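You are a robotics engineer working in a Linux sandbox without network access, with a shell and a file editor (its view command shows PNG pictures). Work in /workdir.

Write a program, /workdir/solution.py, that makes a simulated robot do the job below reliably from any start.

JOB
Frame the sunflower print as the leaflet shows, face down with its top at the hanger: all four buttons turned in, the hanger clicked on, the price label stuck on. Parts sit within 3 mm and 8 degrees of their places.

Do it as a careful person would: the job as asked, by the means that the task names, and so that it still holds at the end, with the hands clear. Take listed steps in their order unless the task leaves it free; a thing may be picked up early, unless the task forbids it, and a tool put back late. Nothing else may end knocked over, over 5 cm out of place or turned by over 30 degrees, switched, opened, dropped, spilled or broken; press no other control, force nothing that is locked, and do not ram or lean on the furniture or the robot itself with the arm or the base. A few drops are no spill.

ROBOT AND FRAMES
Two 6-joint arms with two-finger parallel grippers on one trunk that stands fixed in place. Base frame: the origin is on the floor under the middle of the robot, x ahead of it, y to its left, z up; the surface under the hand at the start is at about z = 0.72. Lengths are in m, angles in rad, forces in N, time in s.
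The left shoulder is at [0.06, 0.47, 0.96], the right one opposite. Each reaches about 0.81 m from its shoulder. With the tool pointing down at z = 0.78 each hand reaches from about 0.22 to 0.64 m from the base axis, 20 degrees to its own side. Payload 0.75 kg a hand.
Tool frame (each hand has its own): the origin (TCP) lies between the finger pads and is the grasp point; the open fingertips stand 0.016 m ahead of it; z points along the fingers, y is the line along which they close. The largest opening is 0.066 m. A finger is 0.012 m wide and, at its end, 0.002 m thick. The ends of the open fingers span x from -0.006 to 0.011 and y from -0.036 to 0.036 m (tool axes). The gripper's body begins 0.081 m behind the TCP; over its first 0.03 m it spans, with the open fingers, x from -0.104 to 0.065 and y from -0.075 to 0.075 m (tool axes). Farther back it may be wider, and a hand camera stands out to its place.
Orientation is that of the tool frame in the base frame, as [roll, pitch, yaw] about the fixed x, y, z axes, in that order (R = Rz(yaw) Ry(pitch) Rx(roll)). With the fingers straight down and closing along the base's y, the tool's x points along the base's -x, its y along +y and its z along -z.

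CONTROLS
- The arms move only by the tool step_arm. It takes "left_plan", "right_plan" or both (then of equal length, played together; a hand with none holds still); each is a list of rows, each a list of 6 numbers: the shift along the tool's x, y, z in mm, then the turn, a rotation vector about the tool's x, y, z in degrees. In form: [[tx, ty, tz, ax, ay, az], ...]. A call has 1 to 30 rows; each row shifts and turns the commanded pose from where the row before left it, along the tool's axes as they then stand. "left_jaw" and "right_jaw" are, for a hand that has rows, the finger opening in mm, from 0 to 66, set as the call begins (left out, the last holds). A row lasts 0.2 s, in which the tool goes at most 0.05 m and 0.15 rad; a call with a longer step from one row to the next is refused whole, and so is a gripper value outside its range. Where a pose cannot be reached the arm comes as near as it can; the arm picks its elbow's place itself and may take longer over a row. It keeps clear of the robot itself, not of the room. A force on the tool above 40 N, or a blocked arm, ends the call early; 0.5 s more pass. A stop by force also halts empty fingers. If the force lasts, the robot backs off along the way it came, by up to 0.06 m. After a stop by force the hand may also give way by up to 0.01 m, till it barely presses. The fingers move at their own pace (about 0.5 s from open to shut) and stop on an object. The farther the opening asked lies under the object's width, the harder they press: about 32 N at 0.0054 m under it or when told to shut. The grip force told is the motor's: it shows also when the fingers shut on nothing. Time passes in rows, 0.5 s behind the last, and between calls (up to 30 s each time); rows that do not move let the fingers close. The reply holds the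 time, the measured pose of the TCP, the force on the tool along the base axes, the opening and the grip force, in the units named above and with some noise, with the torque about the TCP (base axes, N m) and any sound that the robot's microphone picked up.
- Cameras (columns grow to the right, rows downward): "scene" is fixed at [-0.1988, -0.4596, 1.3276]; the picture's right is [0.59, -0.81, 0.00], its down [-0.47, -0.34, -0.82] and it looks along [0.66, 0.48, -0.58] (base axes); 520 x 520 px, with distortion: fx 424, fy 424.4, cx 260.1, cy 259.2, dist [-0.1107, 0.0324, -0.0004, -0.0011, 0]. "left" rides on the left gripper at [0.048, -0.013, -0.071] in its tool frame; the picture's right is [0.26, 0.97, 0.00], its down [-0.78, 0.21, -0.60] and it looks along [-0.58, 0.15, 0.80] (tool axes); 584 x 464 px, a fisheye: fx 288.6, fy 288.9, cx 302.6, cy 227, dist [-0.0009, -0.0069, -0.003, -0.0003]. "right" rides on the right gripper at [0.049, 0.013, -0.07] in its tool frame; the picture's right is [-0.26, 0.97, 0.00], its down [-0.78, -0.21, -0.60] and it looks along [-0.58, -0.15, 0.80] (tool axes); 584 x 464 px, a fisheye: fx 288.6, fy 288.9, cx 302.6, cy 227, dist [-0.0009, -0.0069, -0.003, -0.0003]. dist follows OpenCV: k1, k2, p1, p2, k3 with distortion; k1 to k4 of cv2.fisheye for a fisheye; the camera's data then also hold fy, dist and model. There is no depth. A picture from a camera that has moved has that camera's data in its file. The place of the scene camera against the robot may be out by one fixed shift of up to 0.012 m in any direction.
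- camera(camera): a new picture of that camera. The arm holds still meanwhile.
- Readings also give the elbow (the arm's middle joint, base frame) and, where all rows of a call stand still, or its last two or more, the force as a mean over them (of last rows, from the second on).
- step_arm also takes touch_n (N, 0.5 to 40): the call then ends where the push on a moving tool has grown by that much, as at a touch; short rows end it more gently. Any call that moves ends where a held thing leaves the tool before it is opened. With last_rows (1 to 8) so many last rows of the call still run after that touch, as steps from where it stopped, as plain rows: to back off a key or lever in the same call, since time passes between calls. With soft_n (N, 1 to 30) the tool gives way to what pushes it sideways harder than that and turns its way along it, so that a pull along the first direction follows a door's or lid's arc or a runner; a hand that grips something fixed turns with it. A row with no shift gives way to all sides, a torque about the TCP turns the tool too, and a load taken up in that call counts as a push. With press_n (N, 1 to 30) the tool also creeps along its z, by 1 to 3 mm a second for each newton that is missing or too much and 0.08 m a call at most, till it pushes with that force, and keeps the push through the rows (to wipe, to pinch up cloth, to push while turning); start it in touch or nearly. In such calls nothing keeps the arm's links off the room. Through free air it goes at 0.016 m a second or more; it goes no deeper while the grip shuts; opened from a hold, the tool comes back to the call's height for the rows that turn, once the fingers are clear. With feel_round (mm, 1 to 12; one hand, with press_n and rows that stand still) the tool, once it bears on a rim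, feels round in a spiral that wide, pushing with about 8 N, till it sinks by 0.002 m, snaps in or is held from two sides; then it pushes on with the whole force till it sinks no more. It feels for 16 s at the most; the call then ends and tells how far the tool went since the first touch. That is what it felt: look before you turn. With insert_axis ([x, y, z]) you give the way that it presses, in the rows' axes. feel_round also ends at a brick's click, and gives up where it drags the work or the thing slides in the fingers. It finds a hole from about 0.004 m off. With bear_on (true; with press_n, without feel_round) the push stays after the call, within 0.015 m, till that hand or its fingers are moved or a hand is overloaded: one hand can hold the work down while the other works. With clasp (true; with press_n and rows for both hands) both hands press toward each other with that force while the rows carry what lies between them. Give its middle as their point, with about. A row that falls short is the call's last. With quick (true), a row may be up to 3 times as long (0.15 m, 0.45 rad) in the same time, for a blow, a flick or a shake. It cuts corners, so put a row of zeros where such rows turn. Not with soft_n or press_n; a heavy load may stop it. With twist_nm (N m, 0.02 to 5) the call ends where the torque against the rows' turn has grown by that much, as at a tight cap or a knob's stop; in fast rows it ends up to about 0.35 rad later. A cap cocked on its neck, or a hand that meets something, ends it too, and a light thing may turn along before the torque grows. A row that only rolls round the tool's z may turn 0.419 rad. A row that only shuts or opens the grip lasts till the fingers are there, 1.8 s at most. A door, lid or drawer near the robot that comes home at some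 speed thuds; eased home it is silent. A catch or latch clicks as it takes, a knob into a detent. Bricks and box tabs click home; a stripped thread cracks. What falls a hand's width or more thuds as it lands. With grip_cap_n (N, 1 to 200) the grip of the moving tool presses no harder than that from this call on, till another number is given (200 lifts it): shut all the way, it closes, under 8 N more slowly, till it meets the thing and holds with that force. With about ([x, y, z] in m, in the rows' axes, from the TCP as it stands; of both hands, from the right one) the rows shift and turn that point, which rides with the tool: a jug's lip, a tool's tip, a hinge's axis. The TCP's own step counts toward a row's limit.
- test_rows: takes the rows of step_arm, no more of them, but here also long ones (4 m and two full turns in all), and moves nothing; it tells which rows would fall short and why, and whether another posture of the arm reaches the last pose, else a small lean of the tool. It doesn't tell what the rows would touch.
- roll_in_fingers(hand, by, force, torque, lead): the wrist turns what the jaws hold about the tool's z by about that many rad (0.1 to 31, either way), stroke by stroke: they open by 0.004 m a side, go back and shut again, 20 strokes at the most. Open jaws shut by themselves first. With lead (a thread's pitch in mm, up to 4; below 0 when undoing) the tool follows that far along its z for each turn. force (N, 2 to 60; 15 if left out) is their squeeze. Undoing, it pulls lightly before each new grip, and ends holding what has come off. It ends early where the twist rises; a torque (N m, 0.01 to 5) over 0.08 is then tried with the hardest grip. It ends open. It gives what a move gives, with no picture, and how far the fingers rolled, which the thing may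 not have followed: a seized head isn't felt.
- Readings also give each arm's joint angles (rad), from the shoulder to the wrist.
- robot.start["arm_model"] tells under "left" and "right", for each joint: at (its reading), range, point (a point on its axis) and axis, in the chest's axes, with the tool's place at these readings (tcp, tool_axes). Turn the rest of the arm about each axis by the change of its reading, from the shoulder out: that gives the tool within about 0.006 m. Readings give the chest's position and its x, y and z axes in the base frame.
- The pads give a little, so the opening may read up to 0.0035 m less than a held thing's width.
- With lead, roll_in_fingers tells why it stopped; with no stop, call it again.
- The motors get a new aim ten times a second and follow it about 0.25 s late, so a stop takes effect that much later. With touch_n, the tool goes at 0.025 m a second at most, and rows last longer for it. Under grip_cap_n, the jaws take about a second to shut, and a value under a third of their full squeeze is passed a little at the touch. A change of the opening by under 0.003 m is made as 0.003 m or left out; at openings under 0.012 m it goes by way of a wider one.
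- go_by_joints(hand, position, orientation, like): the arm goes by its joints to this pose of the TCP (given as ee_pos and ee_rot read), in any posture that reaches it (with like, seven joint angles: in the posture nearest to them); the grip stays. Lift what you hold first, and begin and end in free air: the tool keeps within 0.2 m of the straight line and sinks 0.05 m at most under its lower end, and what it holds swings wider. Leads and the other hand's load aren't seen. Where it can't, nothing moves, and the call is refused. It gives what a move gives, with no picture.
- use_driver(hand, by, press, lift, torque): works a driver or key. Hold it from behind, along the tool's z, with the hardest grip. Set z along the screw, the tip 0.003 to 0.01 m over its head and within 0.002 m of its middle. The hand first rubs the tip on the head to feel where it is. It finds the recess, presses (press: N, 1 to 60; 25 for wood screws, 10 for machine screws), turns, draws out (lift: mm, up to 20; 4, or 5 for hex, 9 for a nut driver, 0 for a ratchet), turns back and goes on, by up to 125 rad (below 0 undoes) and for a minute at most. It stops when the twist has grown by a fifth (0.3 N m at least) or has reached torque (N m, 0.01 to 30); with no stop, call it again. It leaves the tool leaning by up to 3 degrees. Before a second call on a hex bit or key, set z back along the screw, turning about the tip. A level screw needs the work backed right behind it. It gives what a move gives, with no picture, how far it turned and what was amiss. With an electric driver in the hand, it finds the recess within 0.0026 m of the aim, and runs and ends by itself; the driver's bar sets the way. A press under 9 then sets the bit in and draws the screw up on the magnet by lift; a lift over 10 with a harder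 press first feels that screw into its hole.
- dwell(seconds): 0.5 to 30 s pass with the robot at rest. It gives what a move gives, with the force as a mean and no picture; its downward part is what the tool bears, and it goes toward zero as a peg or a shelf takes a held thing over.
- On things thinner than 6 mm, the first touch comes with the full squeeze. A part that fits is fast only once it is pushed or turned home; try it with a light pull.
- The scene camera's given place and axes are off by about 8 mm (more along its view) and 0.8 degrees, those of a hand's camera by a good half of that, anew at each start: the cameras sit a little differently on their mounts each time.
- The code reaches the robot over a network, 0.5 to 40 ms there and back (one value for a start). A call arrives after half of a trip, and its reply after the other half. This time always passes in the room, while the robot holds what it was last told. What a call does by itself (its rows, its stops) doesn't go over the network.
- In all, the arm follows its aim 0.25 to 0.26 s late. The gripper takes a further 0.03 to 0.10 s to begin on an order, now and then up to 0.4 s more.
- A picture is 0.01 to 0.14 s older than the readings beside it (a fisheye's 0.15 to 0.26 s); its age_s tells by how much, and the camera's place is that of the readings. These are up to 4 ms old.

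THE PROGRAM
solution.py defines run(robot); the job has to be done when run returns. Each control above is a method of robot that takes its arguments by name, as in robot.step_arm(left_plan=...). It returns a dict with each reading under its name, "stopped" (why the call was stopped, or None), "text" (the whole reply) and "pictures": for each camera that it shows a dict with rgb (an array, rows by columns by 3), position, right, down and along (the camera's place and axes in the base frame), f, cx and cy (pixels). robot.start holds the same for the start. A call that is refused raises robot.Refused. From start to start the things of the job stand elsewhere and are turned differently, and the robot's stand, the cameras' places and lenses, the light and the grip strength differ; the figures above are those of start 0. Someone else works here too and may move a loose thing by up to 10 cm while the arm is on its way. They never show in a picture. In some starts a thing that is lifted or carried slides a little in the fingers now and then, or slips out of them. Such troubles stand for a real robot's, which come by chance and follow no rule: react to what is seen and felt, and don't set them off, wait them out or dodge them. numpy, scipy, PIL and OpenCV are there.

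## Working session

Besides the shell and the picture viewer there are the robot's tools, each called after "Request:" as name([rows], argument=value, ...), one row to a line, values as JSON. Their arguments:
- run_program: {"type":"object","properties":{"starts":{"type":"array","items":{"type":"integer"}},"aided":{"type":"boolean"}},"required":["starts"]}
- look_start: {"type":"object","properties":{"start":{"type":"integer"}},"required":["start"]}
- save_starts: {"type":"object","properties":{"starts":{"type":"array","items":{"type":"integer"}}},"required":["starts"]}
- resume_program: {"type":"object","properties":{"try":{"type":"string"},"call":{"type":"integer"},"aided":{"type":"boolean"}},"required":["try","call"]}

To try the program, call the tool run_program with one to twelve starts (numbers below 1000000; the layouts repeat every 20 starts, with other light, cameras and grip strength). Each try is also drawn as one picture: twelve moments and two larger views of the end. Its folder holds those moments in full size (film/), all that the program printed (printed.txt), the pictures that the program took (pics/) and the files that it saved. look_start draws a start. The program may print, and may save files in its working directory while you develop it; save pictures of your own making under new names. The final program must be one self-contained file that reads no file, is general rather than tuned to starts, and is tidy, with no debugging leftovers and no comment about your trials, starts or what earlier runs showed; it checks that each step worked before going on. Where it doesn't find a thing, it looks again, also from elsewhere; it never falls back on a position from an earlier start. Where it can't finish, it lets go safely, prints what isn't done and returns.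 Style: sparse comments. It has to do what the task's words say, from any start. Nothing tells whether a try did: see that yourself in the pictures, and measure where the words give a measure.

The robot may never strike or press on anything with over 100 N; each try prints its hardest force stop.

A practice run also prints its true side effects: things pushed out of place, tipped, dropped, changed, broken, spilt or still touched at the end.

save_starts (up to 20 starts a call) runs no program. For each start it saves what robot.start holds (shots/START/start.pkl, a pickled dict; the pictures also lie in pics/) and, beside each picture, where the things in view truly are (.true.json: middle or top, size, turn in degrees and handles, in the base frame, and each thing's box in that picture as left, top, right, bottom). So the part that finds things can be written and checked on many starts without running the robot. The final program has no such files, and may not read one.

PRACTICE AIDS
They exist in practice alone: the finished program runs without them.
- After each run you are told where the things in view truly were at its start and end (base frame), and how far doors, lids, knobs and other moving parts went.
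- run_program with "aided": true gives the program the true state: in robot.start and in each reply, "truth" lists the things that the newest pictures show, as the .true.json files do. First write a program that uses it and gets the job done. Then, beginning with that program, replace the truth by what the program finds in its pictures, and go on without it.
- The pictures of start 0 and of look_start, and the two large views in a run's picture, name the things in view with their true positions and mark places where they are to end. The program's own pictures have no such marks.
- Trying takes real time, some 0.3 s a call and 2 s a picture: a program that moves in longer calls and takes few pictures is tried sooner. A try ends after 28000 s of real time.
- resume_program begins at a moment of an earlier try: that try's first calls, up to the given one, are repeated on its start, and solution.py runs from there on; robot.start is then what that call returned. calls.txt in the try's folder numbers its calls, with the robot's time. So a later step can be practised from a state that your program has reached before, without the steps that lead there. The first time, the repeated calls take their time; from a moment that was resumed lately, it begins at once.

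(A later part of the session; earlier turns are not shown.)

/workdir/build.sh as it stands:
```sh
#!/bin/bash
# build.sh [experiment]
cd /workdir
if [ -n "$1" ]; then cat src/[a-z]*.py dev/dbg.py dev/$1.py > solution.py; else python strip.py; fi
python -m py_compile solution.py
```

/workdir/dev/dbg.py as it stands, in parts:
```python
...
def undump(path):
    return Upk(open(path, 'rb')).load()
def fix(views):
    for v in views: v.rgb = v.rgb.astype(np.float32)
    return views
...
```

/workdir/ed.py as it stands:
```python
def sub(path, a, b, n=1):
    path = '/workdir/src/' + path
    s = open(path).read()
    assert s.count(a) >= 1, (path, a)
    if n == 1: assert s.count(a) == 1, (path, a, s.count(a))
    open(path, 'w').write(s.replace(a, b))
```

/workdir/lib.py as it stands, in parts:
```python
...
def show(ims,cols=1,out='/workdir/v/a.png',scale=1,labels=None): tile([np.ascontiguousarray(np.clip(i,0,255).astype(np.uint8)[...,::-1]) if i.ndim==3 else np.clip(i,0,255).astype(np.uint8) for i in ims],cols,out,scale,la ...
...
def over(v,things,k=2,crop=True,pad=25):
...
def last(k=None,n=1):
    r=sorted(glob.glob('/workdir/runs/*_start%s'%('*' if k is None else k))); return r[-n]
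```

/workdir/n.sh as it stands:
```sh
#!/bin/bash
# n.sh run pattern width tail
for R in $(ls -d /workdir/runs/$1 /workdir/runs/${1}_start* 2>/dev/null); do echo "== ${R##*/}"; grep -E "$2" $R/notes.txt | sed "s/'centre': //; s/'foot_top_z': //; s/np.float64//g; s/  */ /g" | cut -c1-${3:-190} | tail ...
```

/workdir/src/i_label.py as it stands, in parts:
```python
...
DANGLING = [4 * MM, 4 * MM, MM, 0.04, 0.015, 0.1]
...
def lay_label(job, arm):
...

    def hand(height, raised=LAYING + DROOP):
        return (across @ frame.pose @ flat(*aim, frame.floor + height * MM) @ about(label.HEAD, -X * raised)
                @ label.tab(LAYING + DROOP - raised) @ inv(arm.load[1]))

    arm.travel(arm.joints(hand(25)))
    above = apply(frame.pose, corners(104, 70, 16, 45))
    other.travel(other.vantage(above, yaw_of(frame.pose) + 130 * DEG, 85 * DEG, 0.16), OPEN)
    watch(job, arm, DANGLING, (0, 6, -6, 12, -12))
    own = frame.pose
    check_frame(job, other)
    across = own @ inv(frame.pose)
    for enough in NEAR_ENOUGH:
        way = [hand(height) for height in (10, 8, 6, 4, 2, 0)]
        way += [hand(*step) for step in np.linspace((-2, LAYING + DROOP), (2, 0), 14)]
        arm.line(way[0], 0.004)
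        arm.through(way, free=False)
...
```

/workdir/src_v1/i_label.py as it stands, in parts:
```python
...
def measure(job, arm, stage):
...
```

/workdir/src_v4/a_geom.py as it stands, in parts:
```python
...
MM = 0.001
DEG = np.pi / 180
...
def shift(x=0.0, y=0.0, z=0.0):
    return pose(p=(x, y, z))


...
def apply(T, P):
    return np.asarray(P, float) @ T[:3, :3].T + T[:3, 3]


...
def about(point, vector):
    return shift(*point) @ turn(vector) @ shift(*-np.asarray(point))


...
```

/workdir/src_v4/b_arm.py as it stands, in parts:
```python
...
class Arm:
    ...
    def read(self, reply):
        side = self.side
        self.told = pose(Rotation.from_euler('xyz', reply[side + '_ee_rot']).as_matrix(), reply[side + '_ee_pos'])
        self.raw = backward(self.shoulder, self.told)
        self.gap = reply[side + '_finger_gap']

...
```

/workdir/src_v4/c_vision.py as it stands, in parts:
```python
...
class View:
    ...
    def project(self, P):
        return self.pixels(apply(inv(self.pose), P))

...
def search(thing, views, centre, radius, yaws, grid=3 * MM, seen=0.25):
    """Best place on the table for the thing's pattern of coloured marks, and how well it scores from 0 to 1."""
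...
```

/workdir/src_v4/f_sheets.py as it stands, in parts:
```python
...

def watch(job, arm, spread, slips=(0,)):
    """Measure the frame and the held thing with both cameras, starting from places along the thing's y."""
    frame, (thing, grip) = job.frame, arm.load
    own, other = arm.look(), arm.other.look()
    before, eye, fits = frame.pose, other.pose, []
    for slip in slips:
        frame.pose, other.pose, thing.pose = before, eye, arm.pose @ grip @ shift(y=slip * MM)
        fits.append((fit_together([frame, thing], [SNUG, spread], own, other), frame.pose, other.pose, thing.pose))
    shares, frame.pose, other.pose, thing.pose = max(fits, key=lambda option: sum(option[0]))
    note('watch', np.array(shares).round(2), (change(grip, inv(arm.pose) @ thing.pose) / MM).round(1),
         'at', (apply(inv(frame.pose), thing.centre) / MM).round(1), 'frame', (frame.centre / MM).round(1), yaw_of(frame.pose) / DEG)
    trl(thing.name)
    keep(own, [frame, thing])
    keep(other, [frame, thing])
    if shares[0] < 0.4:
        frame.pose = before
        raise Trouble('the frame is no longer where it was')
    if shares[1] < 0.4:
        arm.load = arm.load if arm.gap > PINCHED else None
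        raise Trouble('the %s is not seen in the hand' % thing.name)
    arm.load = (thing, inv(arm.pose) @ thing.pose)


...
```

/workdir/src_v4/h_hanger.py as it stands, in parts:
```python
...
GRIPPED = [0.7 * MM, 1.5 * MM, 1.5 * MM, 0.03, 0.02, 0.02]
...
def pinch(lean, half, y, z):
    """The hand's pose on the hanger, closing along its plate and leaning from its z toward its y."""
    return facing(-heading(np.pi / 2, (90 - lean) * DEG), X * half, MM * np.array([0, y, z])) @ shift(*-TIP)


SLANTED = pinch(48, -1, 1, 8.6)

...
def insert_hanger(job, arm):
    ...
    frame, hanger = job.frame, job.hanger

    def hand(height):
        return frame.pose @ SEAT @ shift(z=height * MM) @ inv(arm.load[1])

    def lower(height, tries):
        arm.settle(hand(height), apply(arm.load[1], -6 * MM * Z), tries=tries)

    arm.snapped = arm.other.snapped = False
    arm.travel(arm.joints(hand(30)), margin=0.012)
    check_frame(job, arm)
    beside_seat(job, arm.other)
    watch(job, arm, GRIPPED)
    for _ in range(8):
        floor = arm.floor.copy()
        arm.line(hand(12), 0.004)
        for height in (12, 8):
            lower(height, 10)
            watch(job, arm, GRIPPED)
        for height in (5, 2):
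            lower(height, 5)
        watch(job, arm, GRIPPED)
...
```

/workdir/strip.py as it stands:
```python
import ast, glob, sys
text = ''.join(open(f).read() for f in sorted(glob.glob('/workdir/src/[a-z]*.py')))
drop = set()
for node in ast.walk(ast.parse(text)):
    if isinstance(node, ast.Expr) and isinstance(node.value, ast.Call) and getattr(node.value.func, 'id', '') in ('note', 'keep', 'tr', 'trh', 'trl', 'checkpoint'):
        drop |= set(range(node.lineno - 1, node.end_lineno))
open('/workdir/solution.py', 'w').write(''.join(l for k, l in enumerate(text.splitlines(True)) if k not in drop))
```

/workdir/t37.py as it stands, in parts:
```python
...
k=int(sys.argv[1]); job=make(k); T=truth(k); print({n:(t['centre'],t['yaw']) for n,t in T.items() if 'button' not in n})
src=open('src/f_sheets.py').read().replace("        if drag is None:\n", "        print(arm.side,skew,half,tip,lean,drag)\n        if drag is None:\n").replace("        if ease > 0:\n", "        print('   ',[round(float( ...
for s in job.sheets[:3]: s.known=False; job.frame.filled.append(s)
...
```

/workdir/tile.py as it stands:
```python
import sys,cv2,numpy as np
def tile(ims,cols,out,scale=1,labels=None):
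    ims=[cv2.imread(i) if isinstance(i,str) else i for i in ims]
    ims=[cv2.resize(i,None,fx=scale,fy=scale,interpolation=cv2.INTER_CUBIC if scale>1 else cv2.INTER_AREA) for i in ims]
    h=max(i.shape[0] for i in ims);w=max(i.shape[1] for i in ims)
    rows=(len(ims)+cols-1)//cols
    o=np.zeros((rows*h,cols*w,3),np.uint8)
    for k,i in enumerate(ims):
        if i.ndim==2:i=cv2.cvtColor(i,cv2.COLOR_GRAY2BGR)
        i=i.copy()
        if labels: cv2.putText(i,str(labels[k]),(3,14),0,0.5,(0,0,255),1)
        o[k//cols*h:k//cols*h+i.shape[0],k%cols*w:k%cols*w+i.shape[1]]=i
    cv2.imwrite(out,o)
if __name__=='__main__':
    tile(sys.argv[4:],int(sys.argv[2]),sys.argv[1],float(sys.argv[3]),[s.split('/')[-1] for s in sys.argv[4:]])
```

```bash
cd /workdir && R=$(ls runs | tail -1); ./n.sh $R '.' 200; rm -f v/a.png; python - <<'E'
from lib import *
K=undump(last()+'/kept.pkl'); ims=[]
for v,t,n in K:
    fix([v]); k=3.5
    c=v.project(apply(t[0].pose,np.array([[0,0,0.005]])))[0]
    im=over(v,t,k,crop=False); x,y=(c*k).astype(int); ims.append(np.clip(255*(im[max(y-190,0):y+190,max(x-280,0):x+280]/255.)**0.7,0,255))
show(ims,2)
E
```

```text
== 071_start120
[332 716s] tip [-1.0518 2.0337 7.9156] [2.7, -0.9, -1.5]
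[332 716s] truth picture hanger {[0.366, 0.14, 0.765], 'yaw': 172.0, 'tilt': 69, [0.757, 0.773]}
[333 716s] moved picture hanger [0.366, 0.14, 0.765] 172.0 -> [0.364, 0.141, 0.725] 173.0 tilt 70
[333 716s] a
[333 716s] truth picture hanger {[0.364, 0.141, 0.725], 'yaw': 173.0, 'tilt': 70, [0.718, 0.733]}
[337 727s] b
[337 727s] truth picture hanger {[0.364, 0.141, 0.725], 'yaw': 173.0, 'tilt': 69, [0.718, 0.733]}
[339 728s] c
[339 728s] truth picture hanger {[0.366, 0.141, 0.726], 'yaw': 172.0, 'tilt': 70, [0.718, 0.733]}
[340 728s] d
[340 728s] dumped kept
[340 728s] dumped lags
```

View /workdir/v/a.png

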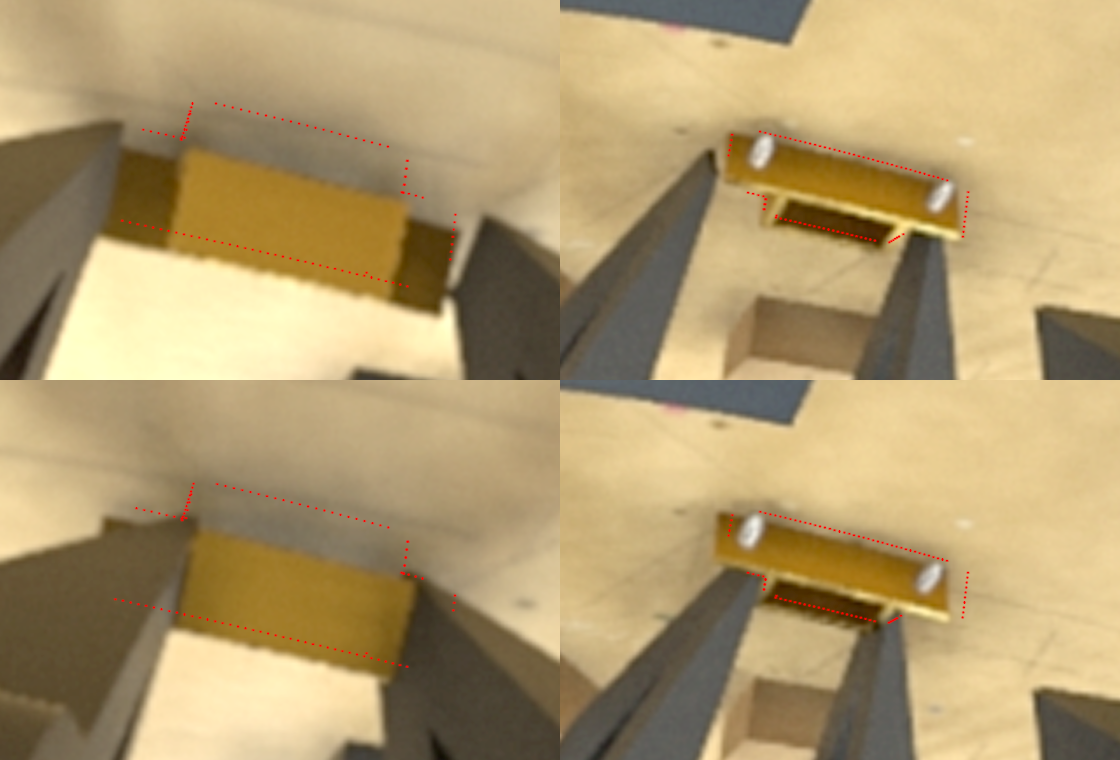

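```bash
cd /workdir && ./n.sh 065_start124 'hanger|TROUBLE|\] gap|settle|STOP|SHORT' 170 400 | awk -F'[[ ]' '$2>=300' | head -42; ./n.sh '06[25]' 'moved picture hanger.* 0\.76[0-9]\] .* tilt' 200 | grep -v '^==' | awk '{print $NF}' | tr '\n' ' '
```

```text
[300 640s] settle 0.240
[309 667s] hanger 0.783 [0.98, 0.68] [0.3038 0.2157 0.7221] -42.147
[309 667s] truth picture hanger {[0.306, 0.211, 0.725], 'yaw': -42.0, 'tilt': 90, [0.72, 0.73]}
[309 667s] best picture hanger 0.403
[311 673s] hanger 0.788 [0.89, 0.54] [0.3034 0.2162 0.7233] -42.662
[311 673s] truth picture hanger {[0.306, 0.211, 0.725], 'yaw': -42.0, 'tilt': 90, [0.72, 0.73]}
[314 677s] settle 0.360
[317 681s] settle 0.554
[318 682s] gap 38.800
[319 684s] moved picture hanger [0.306, 0.21, 0.725] -42.0 -> [0.306, 0.21, 0.762] -42.0 tilt 90
[320 688s] moved picture hanger [0.306, 0.21, 0.762] -42.0 -> [0.389, 0.133, 0.768] -89.0 tilt 90
[321 690s] moved picture hanger [0.389, 0.133, 0.768] -89.0 -> [0.39, 0.134, 0.728] -90.0 tilt 90
[325 694s] hanger 0.794 [0.86, 0.59] [0.3878 0.1391 0.7235] -90.182
[325 694s] truth picture hanger {[0.39, 0.133, 0.725], 'yaw': -90.0, 'tilt': 90, [0.72, 0.73]}
[328 706s] hanger 0.956 [0.71, 0.52] [0.3893 0.1361 0.7223] -89.025
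[328 706s] truth picture hanger {[0.39, 0.133, 0.725], 'yaw': -90.0, 'tilt': 90, [0.72, 0.73]}
[335 714s] settle 0.123
[339 718s] settle 0.289
[340 720s] gap 30.400
[340 720s] TROUBLE set_hanger the fingers missed the hanger 
[353 754s] hanger 0.805 [0.95, 0.58] [0.3891 0.1406 0.7223] -92.431
[353 754s] truth picture hanger {[0.391, 0.136, 0.725], 'yaw': -93.0, 'tilt': 90, [0.72, 0.73]}
[355 759s] hanger 0.936 [0.74, 0.53] [0.3903 0.14 0.7223] -91.883
[355 759s] truth picture hanger {[0.391, 0.136, 0.725], 'yaw': -93.0, 'tilt': 90, [0.72, 0.73]}
[358 763s] settle 0.538
[362 767s] settle 0.445
[363 768s] gap 21.100
[364 770s] moved picture hanger [0.391, 0.136, 0.725] -92.0 -> [0.391, 0.136, 0.764] -92.0 tilt 90
[364 770s] dumped hanger_taken
[365 777s] moved picture hanger [0.391, 0.136, 0.764] -92.0 -> [0.374, 0.034, 0.795] -167.0 tilt 69
[366 783s] moved picture hanger [0.374, 0.034, 0.795] -167.0 -> [0.393, -0.014, 0.768] 90.0 tilt 1
[371 791s] true in frame picture hanger [ 1. -93. 50.] 180.000 1 [0.761, 0.779] [0.487, -0.014, 0.728] -90.000
[372 793s] moved picture hanger [0.394, -0.015, 0.77] 90.0 -> [0.394, -0.013, 0.749] 90.0 tilt 3
[377 798s] settle 0.304
[379 798s] true in frame picture hanger [ -0. -92. 30.] 180.000 3 [0.741, 0.759] [0.487, -0.014, 0.728] -90.000
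[388 807s] settle 0.343
[390 807s] true in frame picture hanger [ -0. -92. 26.] 180.000 5 [0.736, 0.755] [0.487, -0.014, 0.728] -90.000
[395 812s] settle 0.653
[400 817s] settle 1.244
[402 817s] true in frame picture hanger [ 1. -91. 20.] 180.000 5 [0.731, 0.749] [0.486, -0.014, 0.728] -90.000
[407 822s] true in frame picture hanger [ 1. -91. 20.] 180.000 0 [0.731, 0.748] [0.486, -0.014, 0.728] -90.000
[415 841s] settle 0.809
90 53 3 4 90 90 90 90 66 90 53 90 12 0 3 90 66 1 4 90 27 90 90 90 90 66 90 90 90 90 66 90 90 90 90 62 90 62 69 36 20 20 90 90 90 90 66 90 69 90 90 90 90 66 1 90 90 90 90 69 1 90 10 0 3 90 67 90 67 90 59 90 25 
```

```bash
cd /workdir && python - <<'E'
from ed import sub
sub('f_sheets.py','''def watch(job, arm, spread, slips=(0,)):
    """Measure the frame and the held thing with both cameras, starting from places along the thing's y."""''','''def watch(job, arm, spread, slips=(), least=0.4):
    """Measure the frame and the held thing with both cameras, allowing for these slips of it in the fingers."""''')
sub('f_sheets.py','''    for slip in slips:
        frame.pose, other.pose, thing.pose = before, eye, arm.pose @ grip @ shift(y=slip * MM)''','''    for slip in (np.eye(4), *slips):
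        frame.pose, other.pose, thing.pose = before, eye, arm.pose @ grip @ slip''')
sub('f_sheets.py','''    if shares[1] < 0.4:''','''    if shares[1] < least:''')
sub('i_label.py','watch(job, arm, DANGLING, (0, 6, -6, 12, -12))','watch(job, arm, DANGLING, [shift(y=y * MM) for y in (6, -6, 12, -12)])')
sub('h_hanger.py','SLANTED = pinch(48, -1, 1, 8.6)','''SLANTED = pinch(48, -1, 1.3, 10.2)
TIPPED = [about(-5 * MM * Y, -X * angle * DEG) for angle in (10, 20)] + [about(9 * MM * Z, X * angle * DEG) for angle in (10, -10)]''')
sub('h_hanger.py','''    arm.snapped = arm.other.snapped = False
''','''    def measure():
        watch(job, arm, GRIPPED, TIPPED, 0.7)

    arm.snapped = arm.other.snapped = False
''')
sub('h_hanger.py','''    watch(job, arm, GRIPPED)
    for _ in range(8):''','''    measure()
    for _ in range(8):''')
sub('h_hanger.py','''            watch(job, arm, GRIPPED)''','''            measure()''')
sub('h_hanger.py','''        watch(job, arm, GRIPPED)
''','''        measure()
''')
E
grep -n "watch(" src/*.py; python - <<'E'
import re,glob
S=[]
for run in sorted(glob.glob('/workdir/runs/06[25]_start*')):
    L=open(run+'/notes.txt').read().split('\n')
    s=[float(re.search(r'watch \[\S+ +([\d.]+)',a).group(1)) for a,b in zip(L,L[1:]) if '] watch' in a and 'picture hanger' in b]
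    print(run[-3:],s,end='; ')
E
./from.sh 065_start120 hanger_taken 18 22
```

```text
src/f_sheets.py:129:def watch(job, arm, spread, slips=(), least=0.4):
src/f_sheets.py:166:        watch(job, arm, HELD)
src/f_sheets.py:171:    watch(job, arm, HELD)
src/f_sheets.py:186:    watch(job, arm, CARRIED)
src/h_hanger.py:135:        watch(job, arm, GRIPPED, TIPPED, 0.7)
src/i_label.py:146:    watch(job, arm, DANGLING, [shift(y=y * MM) for y in (6, -6, 12, -12)])
107 [0.98, 0.99, 0.93, 0.9]; 109 [0.99, 0.99, 1.0, 0.97]; 110 [0.97, 0.99, 0.98, 0.96]; 111 [0.94, 0.96, 0.98, 0.94]; 113 [0.84, 0.85, 0.82, 0.98]; 115 [1.0, 0.96, 1.0, 0.95]; 116 [0.99, 0.96, 0.95, 0.96, 0.99, 0.95, 0.99]; 117 [0.99, 0.99, 0.97, 0.98]; 118 [0.96, 0.97, 0.94, 0.96]; 119 [0.98, 0.95, 0.94, 0.95]; 120 [0.68, 0.54, 0.54, 0.62]; 121 [0.98, 0.95, 0.92, 0.96]; 122 [0.96, 0.98, 1.0, 1.0]; 123 [0.96, 0.96, 0.89, 0.95]; 124 [0.98, 0.97, 0.95, 0.9]; 125 [0.98, 0.94, 0.93, 0.96]; 126 [0.99, 0.96, 0.97, 0.98]; 128 [0.96, 0.93, 0.94, 0.98]; 132 [0.93, 0.94, 0.97, 0.98]; 134 [0.97, 0.92, 0.93, 0.86]; [332 719s] dumped hanger_taken
```

Request:
resume_program(try="065_start120", call=332, aided=true)

```text
start 120: the program ran to its end; ended at 1025 s after 165 calls; force stops 0; side effects: none; picture: runs/072_start120/film.png
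truly, at the start (base frame, m): picture frame middle [0.453, -0.057, 0.728], turned -94.0 degrees; glass pane middle [0.439, 0.305, 0.802], turned -77.0 degrees; window mat middle [0.488, -0.243, 0.802], turned -73.0 degrees; sunflower print middle [0.637, 0.324, 0.802], turned -94.0 degrees; backing board middle [0.593, -0.299, 0.802], turned -93.0 degrees; price label middle [0.278, -0.319, 0.795], turned -69.0 degrees; picture hanger middle [0.364, 0.143, 0.725], turned 173.0 degrees; left turn button middle [0.459, 0.003, 0.741], turned to 0.0 degrees (shut 0.0, open 90.0); top turn button middle [0.364, -0.103, 0.741], turned to 0.0 degrees (shut 0.0, open 90.0); right turn button middle [0.447, -0.117, 0.741], turned to 0.0 degrees (shut 0.0, open 90.0); hanger block middle [0.34, 0.29, 0.729], turned -90.0 degrees; label feeder middle [0.32, -0.303, 0.757], turned -69.0 degrees; bottom turn button middle [0.539, -0.043, 0.741], turned to 0.0 degrees (shut 0.0, open 90.0); sheet holder middle [0.44, 0.305, 0.731], turned -77.0 degrees; sheet holder middle [0.486, -0.244, 0.731], turned -73.0 degrees; sheet holder middle [0.593, -0.299, 0.731], turned -93.0 degrees
truly, at the end (base frame, m): picture frame middle [0.481, -0.006, 0.728], turned -92.0 degrees; sunflower print middle [0.48, -0.006, 0.731], turned -91.0 degrees; backing board middle [0.481, -0.005, 0.733], turned -92.0 degrees; price label middle [0.483, -0.005, 0.735], turned -92.0 degrees; picture hanger middle [0.389, -0.003, 0.738], turned 88.0 degrees; label feeder middle [0.32, -0.303, 0.757], turned -69.0 degrees; hanger block middle [0.34, 0.29, 0.729], turned -90.0 degrees; sheet holder middle [0.44, 0.306, 0.731], turned -76.0 degrees; sheet holder middle [0.484, -0.244, 0.731], turned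 -74.0 degrees; sheet holder middle [0.593, -0.299, 0.731], turned -94.0 degrees; sheet holder middle [0.638, 0.323, 0.731], turned -94.0 degrees; top turn button middle [0.404, -0.045, 0.741], turned to 90.0 degrees (shut 0.0, open 90.0); right turn button middle [0.467, -0.056, 0.741], turned to 90.0 degrees (shut 0.0, open 90.0)
truly, parts that move: left turn button turns from 0 (shut) to 90 (open) degrees: 0 at the start, 0 to 90 on the way, 90 at the end; top turn button turns from 0 (shut) to 90 (open) degrees: 0 at the start, 0 to 90 on the way, 90 at the end; right turn button turns from 0 (shut) to 90 (open) degrees: 0 at the start, 0 to 90 on the way, 90 at the end; bottom turn button turns from 0 (shut) to 90 (open) degrees: 0 at the start, 0 to 90 on the way, 90 at the end
```

```bash
cd /workdir && R=$(ls runs | tail -1); ./n.sh $R 'watch|true in|seat|placed|TROUBLE|CRASH|SOUND|STOP|flat|scoop|miss|hung|beside|END' 170
```

```text
== 072_start120
[339 740s] watch [0.85 0.94] [ -0.8 2.3 0.8 -349.2 -8.2 -10.1] at [ -1.2 -94.2 45.4] frame [482.6 -4.5 720.3] -90.347
[339 740s] true in frame picture hanger [ 0.7 -95. 48. ] 180.000 20 [0.757, 0.778] [0.483, -0.003, 0.728] -91.000
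[352 754s] watch [0.86 0.99] [ -0.7 -1.1 1.1 -95.2 -8.3 0.6] at [ 2.3 -91.7 29.5] frame [482.9 -2.7 719.2] -90.474
[352 754s] true in frame picture hanger [ 1.6 -92. 30. ] 180.000 1 [0.741, 0.759] [0.483, -0.003, 0.728] -91.000
[364 764s] watch [0.84 1. ] [ -0.6 0. 0.5 -17.4 -13. 8.3] at [ -0.6 -91.1 24.2] frame [482.2 -5. 720.4] -90.837
[364 764s] true in frame picture hanger [ -0.4 -92. 25. ] 181.000 5 [0.736, 0.754] [0.483, -0.003, 0.728] -91.000
[376 774s] watch [0.83 0.99] [-0.8 0.2 0.9 11.2 -8.8 1.4] at [ 0.9 -90.5 19.6] frame [481.1 -4.6 720.5] -90.855
[376 774s] true in frame picture hanger [ -0.4 -91. 20. ] 180.000 5 [0.73, 0.75] [0.482, -0.004, 0.728] -91.000
[376 774s] to seat [-0.9 -1.1 3.4 14.8 -0.2 0.6]
[381 780s] placed [0.91 0.97] [-0. 0.3 1.3 37. 16.4 10.2]
[381 780s] true in frame picture hanger [ -0.4 -92. 20. ] 180.000 0 [0.731, 0.748] [0.482, -0.004, 0.728] -91.000
[391 802s] SOUND heard: snap
[396 815s] true in frame picture hanger [ 0.6 -91. 18. ] 180.000 0 [0.73, 0.747] [0.482, -0.003, 0.728] -91.000
[398 818s] scoop 74.000
[400 823s] beside [-0.4369 -0.4317 -0.4226 -0.4268]
[411 838s] flat 0.762 [ 0.1948 0.1045 0.3467 6.7837 -5.7969 -3.7942]
[425 868s] watch [0.82 1. ] [-1.2 -2.1 0.6 46.1 -0.6 4.2] at [ 0.5 18.9 67.7] frame [481.7 -4.9 720.2] -90.928
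[425 868s] true in frame price label [ 2.7 18. 65. ] 0.000 49 [0.757, 0.814] [0.482, -0.003, 0.728] -91.000
[429 876s] label miss 0.878 [2.157 1.9491] 0.228
[429 876s] true in frame price label [ 0.9 6. 25. ] 0.000 3 [0.735, 0.755] [0.482, -0.004, 0.728] -91.000
[438 902s] label miss 1.000 [-0.3146 1.5799] 0.018
[438 902s] true in frame price label [-0.2 5. 24. ] 0.000 1 [0.735, 0.754] [0.481, -0.005, 0.728] -92.000
[490 991s] label miss 1.000 [0.3423 2.2293] 0.065
[490 991s] true in frame price label [-1.1 2. 15. ] 0.000 0 [0.735, 0.735] [0.481, -0.006, 0.728] -92.000
[494 1011s] hung True 1.000
[497 1025s] hung True 1.000
[497 1025s] END
```

```bash
cd /workdir && ./build.sh full && cat > sum.py <<'E'
import re,glob,sys
for run in sorted(glob.glob('/workdir/runs/%s_start*'%sys.argv[1])):
    T=open(run+'/notes.txt').read(); L=T.split('\n')
    pr=open(run+'/printed.txt').read().strip().replace('\n',' | ')
    def g(p): return re.findall(p,T)
    lab=g(r'true in frame price label (\[.*?\]) (\S+) (\d+)'); han=g(r'true in frame picture hanger (\[.*?\]) (\S+) (\d+)')
    w=[re.search(r'\] \[(.*?)\]',a[a.index('watch'):]).group(1).split()[:4] for a,b in zip(L,L[1:]) if '] watch' in a and 'picture hanger' in b]
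    print(run.split('start')[1],'t',g(r'(\d+)s\]')[-1],'scoop',g(r'scoop (\d+)'),'flat',g(r'flat (\S+)'),'miss',[re.sub(' +',' ',m) for m in g(r'label miss \S+ (\[.*?\])')],'\n    label',lab[-1:],'hanger',han[-1:],'grip',w[:1],'gaps',[x for x in g(r'\] gap (\S+)\n')],'stops',len(g('STOPPED')),'short',len(g('SHORT')),'\n    ',pr[:400])
E
```

```text
(no output)
```

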